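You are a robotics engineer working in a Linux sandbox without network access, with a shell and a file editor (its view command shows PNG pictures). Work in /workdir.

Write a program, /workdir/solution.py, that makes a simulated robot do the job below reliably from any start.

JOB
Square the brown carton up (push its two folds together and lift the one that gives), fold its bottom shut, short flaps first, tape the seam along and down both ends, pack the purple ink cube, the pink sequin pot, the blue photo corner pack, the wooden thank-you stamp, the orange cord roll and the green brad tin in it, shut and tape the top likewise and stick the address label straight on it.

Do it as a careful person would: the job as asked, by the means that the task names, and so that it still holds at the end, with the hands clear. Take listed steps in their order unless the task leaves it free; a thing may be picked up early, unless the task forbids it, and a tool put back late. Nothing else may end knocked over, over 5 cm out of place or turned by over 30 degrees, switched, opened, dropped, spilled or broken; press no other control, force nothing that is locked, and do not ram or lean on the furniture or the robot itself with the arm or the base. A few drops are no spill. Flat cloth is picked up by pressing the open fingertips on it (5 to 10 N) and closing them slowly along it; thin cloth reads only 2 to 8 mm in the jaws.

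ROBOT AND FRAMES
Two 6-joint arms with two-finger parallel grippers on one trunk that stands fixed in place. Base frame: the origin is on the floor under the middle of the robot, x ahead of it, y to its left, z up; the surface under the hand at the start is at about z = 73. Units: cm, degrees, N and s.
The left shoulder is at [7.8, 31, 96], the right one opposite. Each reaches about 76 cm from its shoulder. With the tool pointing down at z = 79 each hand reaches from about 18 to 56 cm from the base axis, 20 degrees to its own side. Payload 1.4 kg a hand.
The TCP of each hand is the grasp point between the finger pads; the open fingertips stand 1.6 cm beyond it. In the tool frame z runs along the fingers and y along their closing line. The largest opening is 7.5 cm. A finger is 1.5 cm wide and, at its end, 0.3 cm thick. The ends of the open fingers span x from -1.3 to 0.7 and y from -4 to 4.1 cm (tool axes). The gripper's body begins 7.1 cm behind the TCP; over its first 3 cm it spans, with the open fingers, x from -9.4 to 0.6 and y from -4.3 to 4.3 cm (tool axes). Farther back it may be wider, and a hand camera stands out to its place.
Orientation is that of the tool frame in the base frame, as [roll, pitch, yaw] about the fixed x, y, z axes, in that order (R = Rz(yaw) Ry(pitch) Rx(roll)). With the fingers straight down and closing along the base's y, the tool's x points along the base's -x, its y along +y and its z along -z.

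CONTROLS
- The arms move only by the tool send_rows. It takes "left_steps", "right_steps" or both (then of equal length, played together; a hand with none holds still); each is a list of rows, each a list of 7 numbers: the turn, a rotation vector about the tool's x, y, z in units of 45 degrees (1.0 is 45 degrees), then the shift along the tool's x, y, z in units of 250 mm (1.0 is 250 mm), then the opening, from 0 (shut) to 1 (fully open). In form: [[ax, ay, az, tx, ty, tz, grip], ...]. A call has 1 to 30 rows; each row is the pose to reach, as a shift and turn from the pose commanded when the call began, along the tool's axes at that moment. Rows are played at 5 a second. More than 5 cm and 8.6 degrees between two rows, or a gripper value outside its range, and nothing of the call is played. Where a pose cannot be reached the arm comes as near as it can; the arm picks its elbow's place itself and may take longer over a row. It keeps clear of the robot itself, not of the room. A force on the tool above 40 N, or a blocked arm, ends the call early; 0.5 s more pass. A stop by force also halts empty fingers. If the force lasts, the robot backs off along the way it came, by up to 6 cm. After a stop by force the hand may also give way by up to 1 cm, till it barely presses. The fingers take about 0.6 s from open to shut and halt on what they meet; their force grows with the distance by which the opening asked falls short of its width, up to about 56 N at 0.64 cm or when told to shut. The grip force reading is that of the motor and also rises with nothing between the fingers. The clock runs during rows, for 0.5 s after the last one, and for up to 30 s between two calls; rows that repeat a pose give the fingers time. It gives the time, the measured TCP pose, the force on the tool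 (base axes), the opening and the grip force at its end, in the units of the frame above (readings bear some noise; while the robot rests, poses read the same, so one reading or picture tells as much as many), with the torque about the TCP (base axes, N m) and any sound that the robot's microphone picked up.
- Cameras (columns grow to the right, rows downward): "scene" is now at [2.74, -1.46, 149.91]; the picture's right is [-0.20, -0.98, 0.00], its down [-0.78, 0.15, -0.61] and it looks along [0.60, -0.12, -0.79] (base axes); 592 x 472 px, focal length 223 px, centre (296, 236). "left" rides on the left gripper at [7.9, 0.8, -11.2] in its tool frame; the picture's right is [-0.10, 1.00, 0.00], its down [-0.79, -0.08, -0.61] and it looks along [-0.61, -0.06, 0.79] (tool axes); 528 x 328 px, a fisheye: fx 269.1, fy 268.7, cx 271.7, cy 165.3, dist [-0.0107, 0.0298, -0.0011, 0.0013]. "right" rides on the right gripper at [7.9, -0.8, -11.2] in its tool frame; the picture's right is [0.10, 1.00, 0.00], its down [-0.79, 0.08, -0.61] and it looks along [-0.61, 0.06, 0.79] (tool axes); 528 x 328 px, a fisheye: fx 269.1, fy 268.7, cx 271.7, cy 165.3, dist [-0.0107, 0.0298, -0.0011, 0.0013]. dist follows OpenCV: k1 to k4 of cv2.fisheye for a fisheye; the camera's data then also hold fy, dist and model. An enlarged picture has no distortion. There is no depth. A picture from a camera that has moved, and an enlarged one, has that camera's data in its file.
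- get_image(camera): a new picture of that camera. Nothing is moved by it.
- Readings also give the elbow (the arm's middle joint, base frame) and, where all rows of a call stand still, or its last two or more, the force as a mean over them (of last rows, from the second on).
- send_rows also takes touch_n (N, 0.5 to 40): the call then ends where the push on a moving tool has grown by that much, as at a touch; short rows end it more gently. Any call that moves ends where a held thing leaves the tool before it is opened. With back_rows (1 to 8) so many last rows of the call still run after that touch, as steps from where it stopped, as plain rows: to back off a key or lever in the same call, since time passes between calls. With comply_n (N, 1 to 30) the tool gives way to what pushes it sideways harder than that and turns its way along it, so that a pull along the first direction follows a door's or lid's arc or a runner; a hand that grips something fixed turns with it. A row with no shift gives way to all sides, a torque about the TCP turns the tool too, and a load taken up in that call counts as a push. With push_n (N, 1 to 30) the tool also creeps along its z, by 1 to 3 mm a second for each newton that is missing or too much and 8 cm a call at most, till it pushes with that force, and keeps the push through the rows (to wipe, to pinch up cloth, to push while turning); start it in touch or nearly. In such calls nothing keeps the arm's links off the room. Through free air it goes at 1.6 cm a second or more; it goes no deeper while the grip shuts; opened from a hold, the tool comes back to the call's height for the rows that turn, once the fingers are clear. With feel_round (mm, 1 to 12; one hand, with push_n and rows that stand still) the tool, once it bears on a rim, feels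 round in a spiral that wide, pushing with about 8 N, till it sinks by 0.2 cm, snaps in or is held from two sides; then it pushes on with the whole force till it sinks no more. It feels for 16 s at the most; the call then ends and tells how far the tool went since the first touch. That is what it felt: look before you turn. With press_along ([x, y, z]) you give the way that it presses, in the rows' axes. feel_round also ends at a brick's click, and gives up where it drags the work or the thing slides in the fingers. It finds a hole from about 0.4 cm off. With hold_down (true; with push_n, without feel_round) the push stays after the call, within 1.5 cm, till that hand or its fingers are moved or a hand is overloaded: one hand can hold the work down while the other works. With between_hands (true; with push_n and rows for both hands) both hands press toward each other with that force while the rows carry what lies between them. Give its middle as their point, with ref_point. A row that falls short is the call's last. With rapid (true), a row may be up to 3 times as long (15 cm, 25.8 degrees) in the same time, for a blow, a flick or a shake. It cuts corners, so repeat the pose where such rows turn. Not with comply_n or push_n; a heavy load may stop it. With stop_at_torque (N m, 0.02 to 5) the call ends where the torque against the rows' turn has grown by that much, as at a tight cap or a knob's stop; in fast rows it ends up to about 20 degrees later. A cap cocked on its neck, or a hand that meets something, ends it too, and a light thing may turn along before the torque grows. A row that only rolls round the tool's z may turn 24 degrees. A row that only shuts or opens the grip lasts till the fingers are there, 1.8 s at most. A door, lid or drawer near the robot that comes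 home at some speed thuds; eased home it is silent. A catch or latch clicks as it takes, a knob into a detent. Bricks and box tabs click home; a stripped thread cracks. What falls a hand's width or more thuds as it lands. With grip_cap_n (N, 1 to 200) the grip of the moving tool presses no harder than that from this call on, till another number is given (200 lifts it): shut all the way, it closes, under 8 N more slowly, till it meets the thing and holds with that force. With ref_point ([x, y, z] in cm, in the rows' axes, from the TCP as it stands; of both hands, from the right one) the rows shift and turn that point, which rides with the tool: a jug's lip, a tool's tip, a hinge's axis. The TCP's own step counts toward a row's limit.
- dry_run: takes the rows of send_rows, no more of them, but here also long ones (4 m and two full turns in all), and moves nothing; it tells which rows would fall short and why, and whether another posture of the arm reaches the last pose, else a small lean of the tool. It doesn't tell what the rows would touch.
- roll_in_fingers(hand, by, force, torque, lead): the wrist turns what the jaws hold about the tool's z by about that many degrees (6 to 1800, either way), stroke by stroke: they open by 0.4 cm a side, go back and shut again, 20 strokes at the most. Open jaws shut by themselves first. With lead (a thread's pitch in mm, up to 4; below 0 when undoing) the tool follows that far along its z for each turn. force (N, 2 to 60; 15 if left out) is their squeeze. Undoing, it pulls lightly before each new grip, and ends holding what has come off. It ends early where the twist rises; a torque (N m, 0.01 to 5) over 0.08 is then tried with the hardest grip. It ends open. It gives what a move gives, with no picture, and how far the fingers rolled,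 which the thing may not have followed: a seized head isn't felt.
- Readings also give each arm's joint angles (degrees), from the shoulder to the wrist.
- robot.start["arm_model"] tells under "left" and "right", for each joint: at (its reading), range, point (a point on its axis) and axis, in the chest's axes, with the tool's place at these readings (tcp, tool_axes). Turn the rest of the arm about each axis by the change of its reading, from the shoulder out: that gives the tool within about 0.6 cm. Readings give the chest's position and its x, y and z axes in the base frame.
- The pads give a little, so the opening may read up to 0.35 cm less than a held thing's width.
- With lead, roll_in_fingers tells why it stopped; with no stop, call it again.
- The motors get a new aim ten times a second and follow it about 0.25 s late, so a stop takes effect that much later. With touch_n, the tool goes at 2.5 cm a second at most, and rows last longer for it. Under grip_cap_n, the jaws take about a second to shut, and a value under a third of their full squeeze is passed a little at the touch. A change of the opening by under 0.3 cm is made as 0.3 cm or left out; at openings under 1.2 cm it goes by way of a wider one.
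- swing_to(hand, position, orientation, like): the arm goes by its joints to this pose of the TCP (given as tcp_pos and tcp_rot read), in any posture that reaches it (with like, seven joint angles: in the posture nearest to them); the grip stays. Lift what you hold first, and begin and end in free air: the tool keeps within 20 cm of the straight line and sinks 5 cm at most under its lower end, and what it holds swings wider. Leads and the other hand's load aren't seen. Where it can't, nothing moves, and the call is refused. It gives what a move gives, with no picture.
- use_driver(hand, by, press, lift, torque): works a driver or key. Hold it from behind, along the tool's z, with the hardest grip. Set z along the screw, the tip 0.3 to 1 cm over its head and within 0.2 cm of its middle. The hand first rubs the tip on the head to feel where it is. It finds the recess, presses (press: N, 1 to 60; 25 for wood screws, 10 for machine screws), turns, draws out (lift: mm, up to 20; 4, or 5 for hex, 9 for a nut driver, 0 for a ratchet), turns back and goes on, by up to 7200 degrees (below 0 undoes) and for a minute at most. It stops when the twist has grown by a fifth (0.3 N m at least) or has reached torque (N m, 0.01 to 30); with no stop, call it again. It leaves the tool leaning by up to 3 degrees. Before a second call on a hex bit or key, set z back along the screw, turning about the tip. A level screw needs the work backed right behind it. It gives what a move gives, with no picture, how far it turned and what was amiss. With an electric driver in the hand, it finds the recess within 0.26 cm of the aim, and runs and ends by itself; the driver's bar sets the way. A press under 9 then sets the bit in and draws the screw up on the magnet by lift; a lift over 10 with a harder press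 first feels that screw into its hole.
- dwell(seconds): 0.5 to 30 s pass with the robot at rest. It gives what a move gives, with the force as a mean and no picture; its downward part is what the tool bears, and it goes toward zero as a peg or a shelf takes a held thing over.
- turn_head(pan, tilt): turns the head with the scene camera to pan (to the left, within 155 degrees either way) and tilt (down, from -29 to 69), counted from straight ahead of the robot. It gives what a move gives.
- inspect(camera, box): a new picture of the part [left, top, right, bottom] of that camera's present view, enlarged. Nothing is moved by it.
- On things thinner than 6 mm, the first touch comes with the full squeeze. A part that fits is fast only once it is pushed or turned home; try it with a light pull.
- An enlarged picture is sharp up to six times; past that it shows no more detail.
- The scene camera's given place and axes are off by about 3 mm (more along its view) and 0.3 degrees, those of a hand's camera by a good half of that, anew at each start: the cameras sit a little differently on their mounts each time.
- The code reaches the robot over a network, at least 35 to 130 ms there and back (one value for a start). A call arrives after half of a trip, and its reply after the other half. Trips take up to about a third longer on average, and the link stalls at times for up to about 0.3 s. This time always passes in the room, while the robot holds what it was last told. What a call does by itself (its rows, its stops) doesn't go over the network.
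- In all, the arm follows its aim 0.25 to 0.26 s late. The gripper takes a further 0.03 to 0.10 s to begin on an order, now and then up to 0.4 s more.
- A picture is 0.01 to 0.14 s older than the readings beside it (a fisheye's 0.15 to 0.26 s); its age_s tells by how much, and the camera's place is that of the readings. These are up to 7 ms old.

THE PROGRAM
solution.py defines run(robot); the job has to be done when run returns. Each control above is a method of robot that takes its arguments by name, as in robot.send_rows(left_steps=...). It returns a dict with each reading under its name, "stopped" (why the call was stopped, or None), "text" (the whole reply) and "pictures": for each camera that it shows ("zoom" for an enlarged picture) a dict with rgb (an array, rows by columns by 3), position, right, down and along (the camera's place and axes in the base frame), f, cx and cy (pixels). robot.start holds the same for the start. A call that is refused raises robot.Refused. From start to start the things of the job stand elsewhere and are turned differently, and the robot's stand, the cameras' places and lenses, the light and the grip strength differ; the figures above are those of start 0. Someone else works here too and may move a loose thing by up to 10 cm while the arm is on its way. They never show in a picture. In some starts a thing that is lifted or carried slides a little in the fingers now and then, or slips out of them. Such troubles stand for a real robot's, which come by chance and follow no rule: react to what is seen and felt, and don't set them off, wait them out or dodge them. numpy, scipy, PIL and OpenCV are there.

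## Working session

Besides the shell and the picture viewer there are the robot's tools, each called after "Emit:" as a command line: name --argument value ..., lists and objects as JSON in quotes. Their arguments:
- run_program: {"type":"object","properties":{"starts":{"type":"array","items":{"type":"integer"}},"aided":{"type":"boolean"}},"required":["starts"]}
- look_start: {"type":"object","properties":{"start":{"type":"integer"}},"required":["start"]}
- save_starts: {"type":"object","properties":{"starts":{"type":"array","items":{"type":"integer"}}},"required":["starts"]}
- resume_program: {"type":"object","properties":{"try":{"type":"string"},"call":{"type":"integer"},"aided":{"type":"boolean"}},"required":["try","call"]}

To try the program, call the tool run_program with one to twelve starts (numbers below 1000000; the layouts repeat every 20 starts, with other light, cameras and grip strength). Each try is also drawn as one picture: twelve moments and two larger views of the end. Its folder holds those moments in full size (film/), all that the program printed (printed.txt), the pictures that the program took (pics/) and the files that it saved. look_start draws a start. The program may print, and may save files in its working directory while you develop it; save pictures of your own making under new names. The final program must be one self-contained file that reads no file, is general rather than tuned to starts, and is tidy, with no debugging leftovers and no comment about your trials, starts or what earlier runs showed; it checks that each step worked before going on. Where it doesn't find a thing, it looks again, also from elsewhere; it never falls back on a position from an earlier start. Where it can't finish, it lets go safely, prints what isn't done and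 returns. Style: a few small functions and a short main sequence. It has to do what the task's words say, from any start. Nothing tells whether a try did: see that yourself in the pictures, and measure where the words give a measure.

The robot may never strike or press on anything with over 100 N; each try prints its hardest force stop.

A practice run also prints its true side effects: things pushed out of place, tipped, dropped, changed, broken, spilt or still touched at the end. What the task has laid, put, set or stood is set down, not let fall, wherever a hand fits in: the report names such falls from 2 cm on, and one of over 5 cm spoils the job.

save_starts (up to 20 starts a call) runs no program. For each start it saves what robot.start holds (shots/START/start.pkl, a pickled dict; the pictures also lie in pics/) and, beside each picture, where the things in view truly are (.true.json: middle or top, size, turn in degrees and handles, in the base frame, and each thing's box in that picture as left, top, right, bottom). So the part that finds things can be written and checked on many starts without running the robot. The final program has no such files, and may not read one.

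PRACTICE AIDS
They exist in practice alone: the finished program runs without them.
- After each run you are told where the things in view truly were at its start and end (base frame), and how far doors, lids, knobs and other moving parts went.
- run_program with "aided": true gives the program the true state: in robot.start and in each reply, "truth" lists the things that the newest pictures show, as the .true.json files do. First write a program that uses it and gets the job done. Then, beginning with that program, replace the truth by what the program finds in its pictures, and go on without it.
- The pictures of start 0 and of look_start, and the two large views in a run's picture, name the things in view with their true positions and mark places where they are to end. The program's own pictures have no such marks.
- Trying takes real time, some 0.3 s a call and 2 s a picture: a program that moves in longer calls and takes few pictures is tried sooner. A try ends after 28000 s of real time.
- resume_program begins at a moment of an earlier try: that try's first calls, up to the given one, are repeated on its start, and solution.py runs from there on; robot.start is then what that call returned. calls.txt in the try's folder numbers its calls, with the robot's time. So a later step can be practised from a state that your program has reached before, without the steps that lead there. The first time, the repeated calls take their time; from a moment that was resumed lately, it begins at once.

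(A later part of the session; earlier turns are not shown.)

View /tmp/m.png

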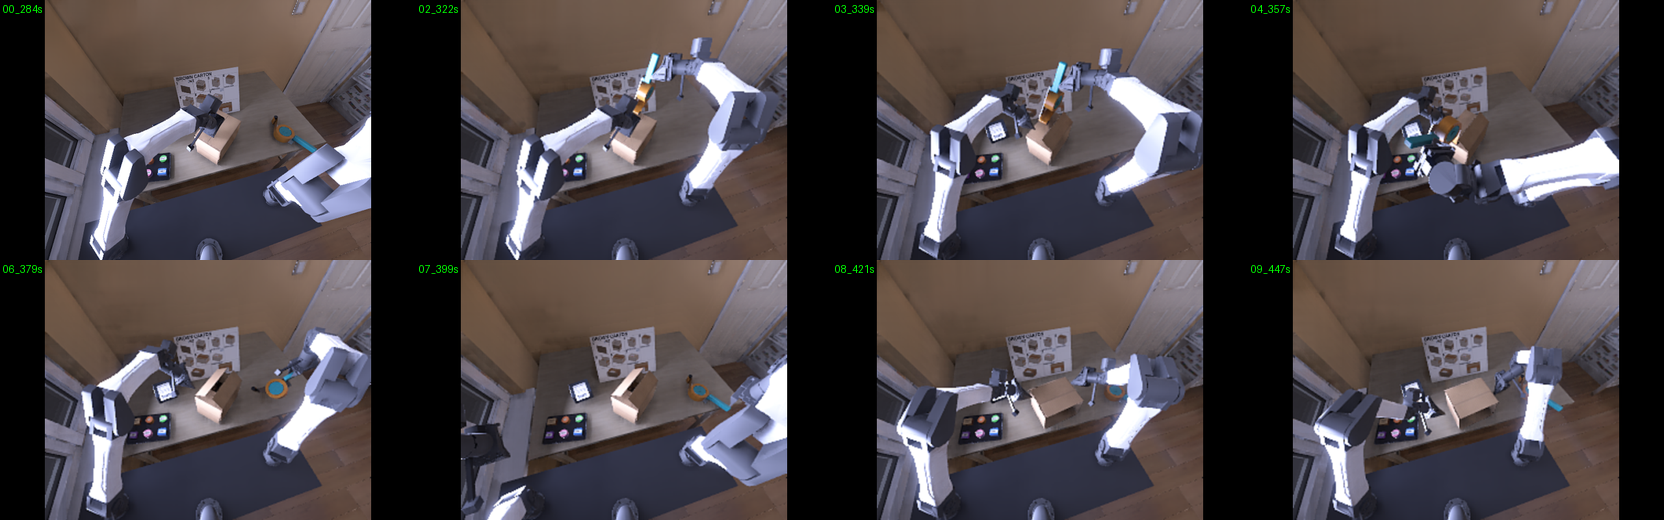

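```bash
cd /workdir && ls && wc -l core.py aid.py cam.py see.py box.py job.py tape.py dj.py tdev.py && cat mk.sh last.sh
```

```text
aid.py
box.py
c1.py
c2.py
cam.py
core.py
dj.py
g1.py
h4.py
job.py
last.sh
mk.sh
mont.py
off.py
offplan.py
old
pics
rooms
runs
s2.py
see.py
shots
solution.py
start0
t0.py
t1.py
tape.py
tdev.py
v2.py
  294 core.py
   52 aid.py
   40 cam.py
  142 see.py
  132 box.py
  334 job.py
  207 tape.py
   35 dj.py
    6 tdev.py
 1242 total
#!/bin/bash
cat core.py aid.py cam.py see.py box.py job.py tape.py dj.py tdev.py "$@" | grep -v '^from \(base\|dev\|col\|core\|aid\|cam\|see\|job\|box\|tape\|tdev\|dj\) import' > /workdir/solution.py; cd /workdir; python3 -c "import solution"
#!/bin/bash
# last.sh run cols scale : montage of the zoom pictures taken after the resume point
d=$(ls -d /workdir/runs/$1_*|head -1); n=${4:-4}
python3 /workdir/mont.py /tmp/m.png $2 $3 $(ls $d/pics/*.png | tail -$n)
```

```bash
cd /workdir && cat core.py
```

```text
import itertools

import cv2
import numpy as np
from scipy import ndimage, optimize
from scipy.spatial.transform import Rotation

X, Y, Z = np.eye(3)
TABLE = 73.0
HANDS = ("left", "right")
SIDE = {"left": 1, "right": -1}


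class Failed(Exception):
    """A step of the job did not work."""


# ---------------------------------------------------------------- geometry

def vec(*values):
    return np.array(values, float)


def unit(v):
    return v / np.linalg.norm(v, axis=-1, keepdims=True)


def rot(axis, degrees):
    return Rotation.from_rotvec(np.multiply.outer(np.radians(degrees), axis)).as_matrix()


def turn_between(a, b):
    return np.degrees(Rotation.from_matrix(a.T @ b).magnitude())


def sin(degrees):
    return np.sin(np.radians(degrees))


def cos(degrees):
    return np.cos(np.radians(degrees))


def heading(v):
    return np.degrees(np.arctan2(v[..., 1], v[..., 0]))


def wrap(degrees, period=360):
    return (degrees + period / 2) % period - period / 2


DOWN = rot(Y, 180)


def tool(yaw=0, lean=0, pitch=0, roll=0):
    """Fingers down, rolled, their tips pitched ahead and leant to the left, all turned by yaw."""
    return rot(Z, yaw) @ rot(X, lean) @ rot(Y, -pitch) @ DOWN @ rot(Z, roll)


# ---------------------------------------------------------------- the arms' model

LIMITS = vec((-148, 173), (-88, 118), (2, 175), (-88, 88), (2, 178), (-118, 118))
STIFFNESS = vec(250, 250, 250, 12.5, 12.5, 10)
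UPPER_ARM, FOREARM, WRIST_LINK, WRIST = 26.4, 25.224, 7.4, vec(-4.4, 0, -16.63)
PARK = {"left": vec(-10, -35, 120, 75, 90, 0), "right": vec(-65, -20, 110, 70, 90, 0)}


def forward(hand, q):
    """Tool position and axes, and points along the arm, for arrays of joint angles."""
    s = -SIDE[hand]
    q1, q2, q3, q4, q5, q6 = np.moveaxis(np.asarray(q, float)[..., None], -2, 0)
    out, across = cos(q1) * X + sin(s * q1) * Y, cos(q1) * Y - sin(s * q1) * X

    def rising(angle):
        return cos(angle) * out + sin(angle) * Z

    shoulder = vec(6, -30 * s, 96) + 2 * out
    elbow = shoulder + UPPER_ARM * rising(90 - q2)
    joint = elbow + FOREARM * rising(103.76 - q2 - q3)
    link, up = rising(90 - q2 - q3 - q4), rising(180 - q2 - q3 - q4)
    wrist = joint + WRIST_LINK * link
    z = sin(q5) * link + s * cos(q5) * across
    x = np.cross(up, z) * sin(s * q6) - up * cos(q6)
    axes = np.stack([x, np.cross(z, x), z], -1)
    back = elbow + 5 * rising(180 - q2 - q3)
    arm = [wrist, wrist + 5.5 * up, joint, (joint + wrist + 5 * up) / 2, (elbow + back) / 2]
    arm += [joint + (back - joint) * t for t in (.25, .5, .75)]
    return wrist - axes @ WRIST, axes, np.stack(arm, -2)


def inverse(hand, p, axes):
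    """Joint angles for arrays of tool poses, and the degrees left to the nearest limit."""
    s = -SIDE[hand]
    w = p + axes @ WRIST - vec(6, -30 * s, 96)
    out = unit(w * (1, 1, 0))
    x, y, z = np.moveaxis(axes, -1, 0)
    pitch = np.degrees(np.arctan2(-z[..., 2], (z * out).sum(-1)))
    up = sin(pitch)[..., None] * out + cos(pitch)[..., None] * Z
    r = (w * out).sum(-1) - 2 - WRIST_LINK * cos(pitch)
    h = w[..., 2] + WRIST_LINK * sin(pitch)
    d = np.hypot(r, h)
    bend = np.arccos(np.clip((d * d + UPPER_ARM ** 2 - FOREARM ** 2) / (2 * d * UPPER_ARM), -1, 1))
    q2 = 90 - np.degrees(np.arctan2(h, r) + bend)
    q3 = 103.76 - q2 - np.degrees(np.arctan2(h - UPPER_ARM * cos(q2), r - UPPER_ARM * sin(q2)))
    q5 = np.degrees(np.arccos(np.clip(s * (z * np.cross(Z, out)).sum(-1), -1, 1)))
    q6 = np.degrees(np.arctan2(s * (y * up).sum(-1), -(x * up).sum(-1)))
    q = np.stack([s * heading(w), q2, q3, wrap(pitch - q2 - q3 + 90), q5, q6], -1)
    margin = np.minimum(q - LIMITS[:, 0], LIMITS[:, 1] - q).min(-1)
    return q, np.minimum(margin, (51.2 - d) * 10)


def braced(hand, p, axes, *loads):
    """The pose to command so that the soft arm stays at (p, axes) while it exerts (force, tool point) loads."""
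    q = inverse(hand, p, axes)[0]
    places, frames, _ = forward(hand, q + np.degrees(1e-4) * np.eye(6))
    torque = sum((places + frames @ at - p - axes @ at) @ force for force, at in loads) * 100
    return forward(hand, np.clip(q + np.degrees(torque / STIFFNESS), LIMITS[:, 0] + .5, LIMITS[:, 1] - .5))[:2]


def balls(hand, q, grip, extra=()):
    """The arm and the hand, without the fingertips, as balls: their middles and radii."""
    p, axes, arm = forward(hand, q)
    parts = [(-4.4, 0, -10, 3.1), (-4.4, 0, -13, 3.1), (-8.2, 0, -9.3, 1.7), (8, 0, -11.7, 2), (3.5, 0, -11.7, 1)]
    parts += [(x, y, -7, 1.3) for x in (-8.4, -4.4, -.6) for y in (-3.1, 0, 3.1)]
    for s, (x, z, radius) in itertools.product((1, -1), ((-8.3, -5.8, 1.3), (-.7, -5.8, 1.3), (-4.6, -3.6, .9), (-.4, -3.3, .9))):
        parts.append((x, s * (grip * 3.75 + radius), z, radius))
    parts = np.array(parts + list(extra))
    middles = p[..., None, :] + np.einsum("...ij,kj->...ki", axes, parts[:, :3])
    return np.concatenate([middles, arm], -2), np.concatenate([parts[:, 3], (3.3, 4.2, 4.5, 4, 6, 4, 4.2, 4.5)])


def block(middle, half, axes=np.eye(3), rounding=0.0):
    return np.asarray(middle, float), np.asarray(half, float), axes, rounding


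BODY = [block((0, 0, 83.5), (17.2, 45, 5)), block((0, 0, 120), (0, 0, 40), rounding=3.5),
        block((6, 30, 92), (0, 0, 5), rounding=6), block((6, -30, 92), (0, 0, 5), rounding=6)]


def arm_blocks(hand, poses, extra=(), spare=3.0):
    """The room that an arm claims from the other one in these poses."""
    return [block(middle, (0, 0, 0), rounding=radius + spare) for pose in poses
            for middle, radius in zip(*balls(hand, inverse(hand, *pose)[0], .4, extra))]


def clearance(middles, radii, blocks):
    """The least gap between the balls and the blocks."""
    points, gap = np.array(middles.reshape(-1, 3).T, np.float32, order="C"), np.inf
    for middle, half, axes, rounding in blocks:
        d = np.abs(np.float32(axes.T) @ points - np.float32(middle @ axes)[:, None]) - np.float32(half)[:, None]
        gap = np.minimum(gap, np.sqrt((np.maximum(d, 0) ** 2).sum(0)) + np.minimum(d.max(0), 0) - np.float32(rounding))
    return (gap.reshape(middles.shape[:-1]) - radii).min(-1)


def easiest(hand, options, poses, grip, blocks, cost=lambda *option: 0, extra=(), room=1.5):
    """Of all combinations of options, the one whose poses(...) keep best within reach and clear of the blocks."""
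    options = list(itertools.product(*options))
    paths = [poses(*option) for option in options]
    q, margin = inverse(hand, *(np.array([[pose[i] for pose in path] for path in paths]) for i in (0, 1)))
    margin, gap = margin.min(-1), clearance(*balls(hand, q, grip, extra), blocks).min(-1)
    score = np.array([cost(*option) for option in options], float)
    score += np.maximum(0, 15 - margin) * 2 + np.maximum(0, 4 - margin) * 50
    score += np.maximum(0, room - gap) * 30 + np.maximum(0, .4 - gap) * 200
    best = int(np.argmin(score))
    note("easiest", hand, options[best], "margin", margin[best].round(), "gap", gap[best].round(1))
    return options[best]


def free_way(hand, start, goal, grip, blocks, extra, seed):
    """Joint angles from start to goal, by way of the posture that keeps the way short and clear."""
    extra = list(extra) + [(-.3, s * grip * 3.75, .6, 1.2) for s in (1, -1)]
    random = np.random.default_rng(seed)
    vias = start + (goal - start) * random.uniform(.1, .9, (240, 1))
    vias += random.normal(size=(240, 6)) * (25, 30, 30, 25, 15, 15) * np.linspace(0, 1.3, 240)[:, None]
    vias = np.clip(vias, LIMITS[:, 0] + (0, 30, 25, 3, 10, 3), LIMITS[:, 1] - (0, 0, 20, 3, 10, 3))[:, None]
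    t = np.linspace(0, 1, 13)[1:, None]
    ways = np.concatenate([start + (vias - start) * t, vias + (goal - vias) * t], 1)
    middles, radii = balls(hand, ways, grip, extra)
    length = np.linalg.norm(np.diff(middles[..., [0, -9], :], axis=1), axis=-1).sum((1, 2))
    lack = np.maximum(0, 4 - clearance(middles, radii, blocks))
    cramped = np.maximum(0, 24 - np.linalg.norm(middles[..., -8, :2] - (6, 30 * SIDE[hand]), axis=-1)).max(1)
    cramped += np.maximum(0, 3 - inverse(hand, *forward(hand, ways)[:2])[1]).max(1)
    best = int(np.argmin(length / 2 + (lack ** 2).sum(1) * 3 + lack.max(1) * 30 + cramped * 10))
    if lack[best].max() > 3: note("TIGHT way", hand, 4 - lack[best].max(), lack[best].argmax())
    return ways[best]


# ---------------------------------------------------------------- moving

class Arms:
    """The robot, with the pose and the grip that each hand was last told."""

    def __init__(self, robot):
        self.robot, self.reading = robot, robot.start
        self.aim = {hand: self.pose(hand) for hand in HANDS}
        self.grip = {hand: min(1.0, self.opening(hand) / 7.5) for hand in HANDS}
        self.load = dict.fromkeys(HANDS, ())

    def call(self, name, **arguments):
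        reply = getattr(self.robot, name)(**arguments)
        if "left_tcp_pos" in reply:
            self.reading = reply
        return reply

    def pose(self, hand):
        axes = Rotation.from_euler("xyz", self.reading[hand + "_tcp_rot"], degrees=True).as_matrix()
        return np.array(self.reading[hand + "_tcp_pos"], float), axes

    def point(self, hand, at):
        p, axes = self.pose(hand)
        return p + axes @ at

    def force(self, hand):
        return np.array(self.reading[hand + "_contact_force"], float)

    def opening(self, hand):
        return self.reading[hand + "_opening"]

    def heard(self, sound):
        return any(line.startswith("heard") and sound in line for line in self.reading["text"].splitlines())

    def play(self, paths, step=3.0, turn=7.0, **options):
        """Take the hands together through their lists of poses (position, axes[, grip]); False if stopped."""
        count = max(len(path) for path in paths.values())
        rows = {hand: [(*self.aim[hand], self.grip[hand])] for hand in paths}
        for i in range(count):
            legs = {hand: (rows[hand][-1], path[min(i, len(path) - 1)]) for hand, path in paths.items()}
            parts = max(max(np.linalg.norm(b[0] - a[0]) / step, turn_between(a[1], b[1]) / turn) for a, b in legs.values())
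            parts = max(1, int(np.ceil(parts)))
            for hand, (a, b) in legs.items():
                swing = Rotation.from_matrix(a[1].T @ b[1]).as_rotvec()
                for t in np.arange(1, parts + 1) / parts:
                    axes = a[1] @ Rotation.from_rotvec(swing * t).as_matrix()
                    rows[hand].append((a[0] + (b[0] - a[0]) * t, axes, b[2] if len(b) > 2 else a[2]))
        check_rows(rows)
        for first in range(1, len(next(iter(rows.values()))), 30):
            steps = {}
            for hand in paths:
                (p0, axes0), chunk = self.aim[hand], rows[hand][first:first + 30]
                steps[hand + "_steps"] = [
                    [*(Rotation.from_matrix(axes0.T @ axes).as_rotvec(degrees=True) / 45).tolist(),
                     *(axes0.T @ (p - p0) / 25).tolist(), float(grip)] for p, axes, grip in chunk]
                self.aim[hand], self.grip[hand] = chunk[-1][:2], chunk[-1][2]
            reply = self.call("send_rows", **steps, **options)
            if reply["stopped"] or "out of reach" in reply["text"]:
                note("STOPPED", reply["stopped"] or re.findall(".*out of reach.*", reply["text"]))
                before, self.aim = self.aim, {hand: self.pose(hand) for hand in HANDS}
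                for hand in set(HANDS) - set(paths):
                    if np.linalg.norm(before[hand][0] - self.aim[hand][0]) > 1:
                        self.play({hand: [before[hand]]}, 1)
                return False
        return True

    def shift(self, step=3.0, **shifts):
        return self.play({hand: [(self.aim[hand][0] + by, self.aim[hand][1])] for hand, by in shifts.items()}, step)

    def jaws(self, **grips):
        return self.play({hand: [(*self.aim[hand], grip)] * 3 for hand, grip in grips.items()})

    def travel(self, hand, goal, grip, blocks):
        """Bring a hand through free air, round the blocks and the other arm, to its goal pose."""
        other, = set(HANDS) - {hand}
        blocks = blocks + arm_blocks(other, [self.pose(other)], self.load[other])
        for seed in range(3):
            ends = inverse(hand, *self.aim[hand])[0], inverse(hand, *goal)[0]
            way = free_way(hand, *ends, max(grip, self.grip[hand]), blocks, self.load[hand], seed)
            if self.play({hand: [(*pose, grip) for pose in zip(*forward(hand, way)[:2])]}, 4.5, 8.0):
                return
        raise Failed("an arm does not get through")

    def settle(self, goals, tolerance=.12):
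        """Correct the commands for sag and friction until the hands read as at their goals (position, axes)."""
        for _ in range(3):
            errors = {hand: goal[0] - self.pose(hand)[0] for hand, goal in goals.items()}
            errors = {hand: error for hand, error in errors.items() if np.linalg.norm(error) > tolerance}
            if errors:
                self.shift(**{hand: np.clip(error * .8, -1, 1) for hand, error in errors.items()})

    def track(self, goals, at, offsets):
        """Move to the goals plus the offsets, and add to these what the tools' points `at` still fall short."""
        moved = self.play({hand: [(p + offsets[hand], axes)] for hand, (p, axes) in goals.items()}, 1.5)
        for hand, (p, axes) in goals.items():
            offsets[hand] = offsets[hand] + np.clip(.8 * (p + axes @ at[hand] - self.point(hand, at[hand])), -.8, .8)
        return moved

    def touch_down(self, hand, reach=3.0):
        """Lower the hand until it no longer follows; the height that it then reads."""
        for _ in range(int(reach / .4)):
            before = self.pose(hand)[0][2]
            self.shift(**{hand: -.4 * Z})
            height = self.pose(hand)[0][2]
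            if self.force(hand)[2] > 3.5 and before - height < .22 and height > self.aim[hand][0][2] + .1:
                return height
        raise Failed("a hand did not find the surface under it")
```

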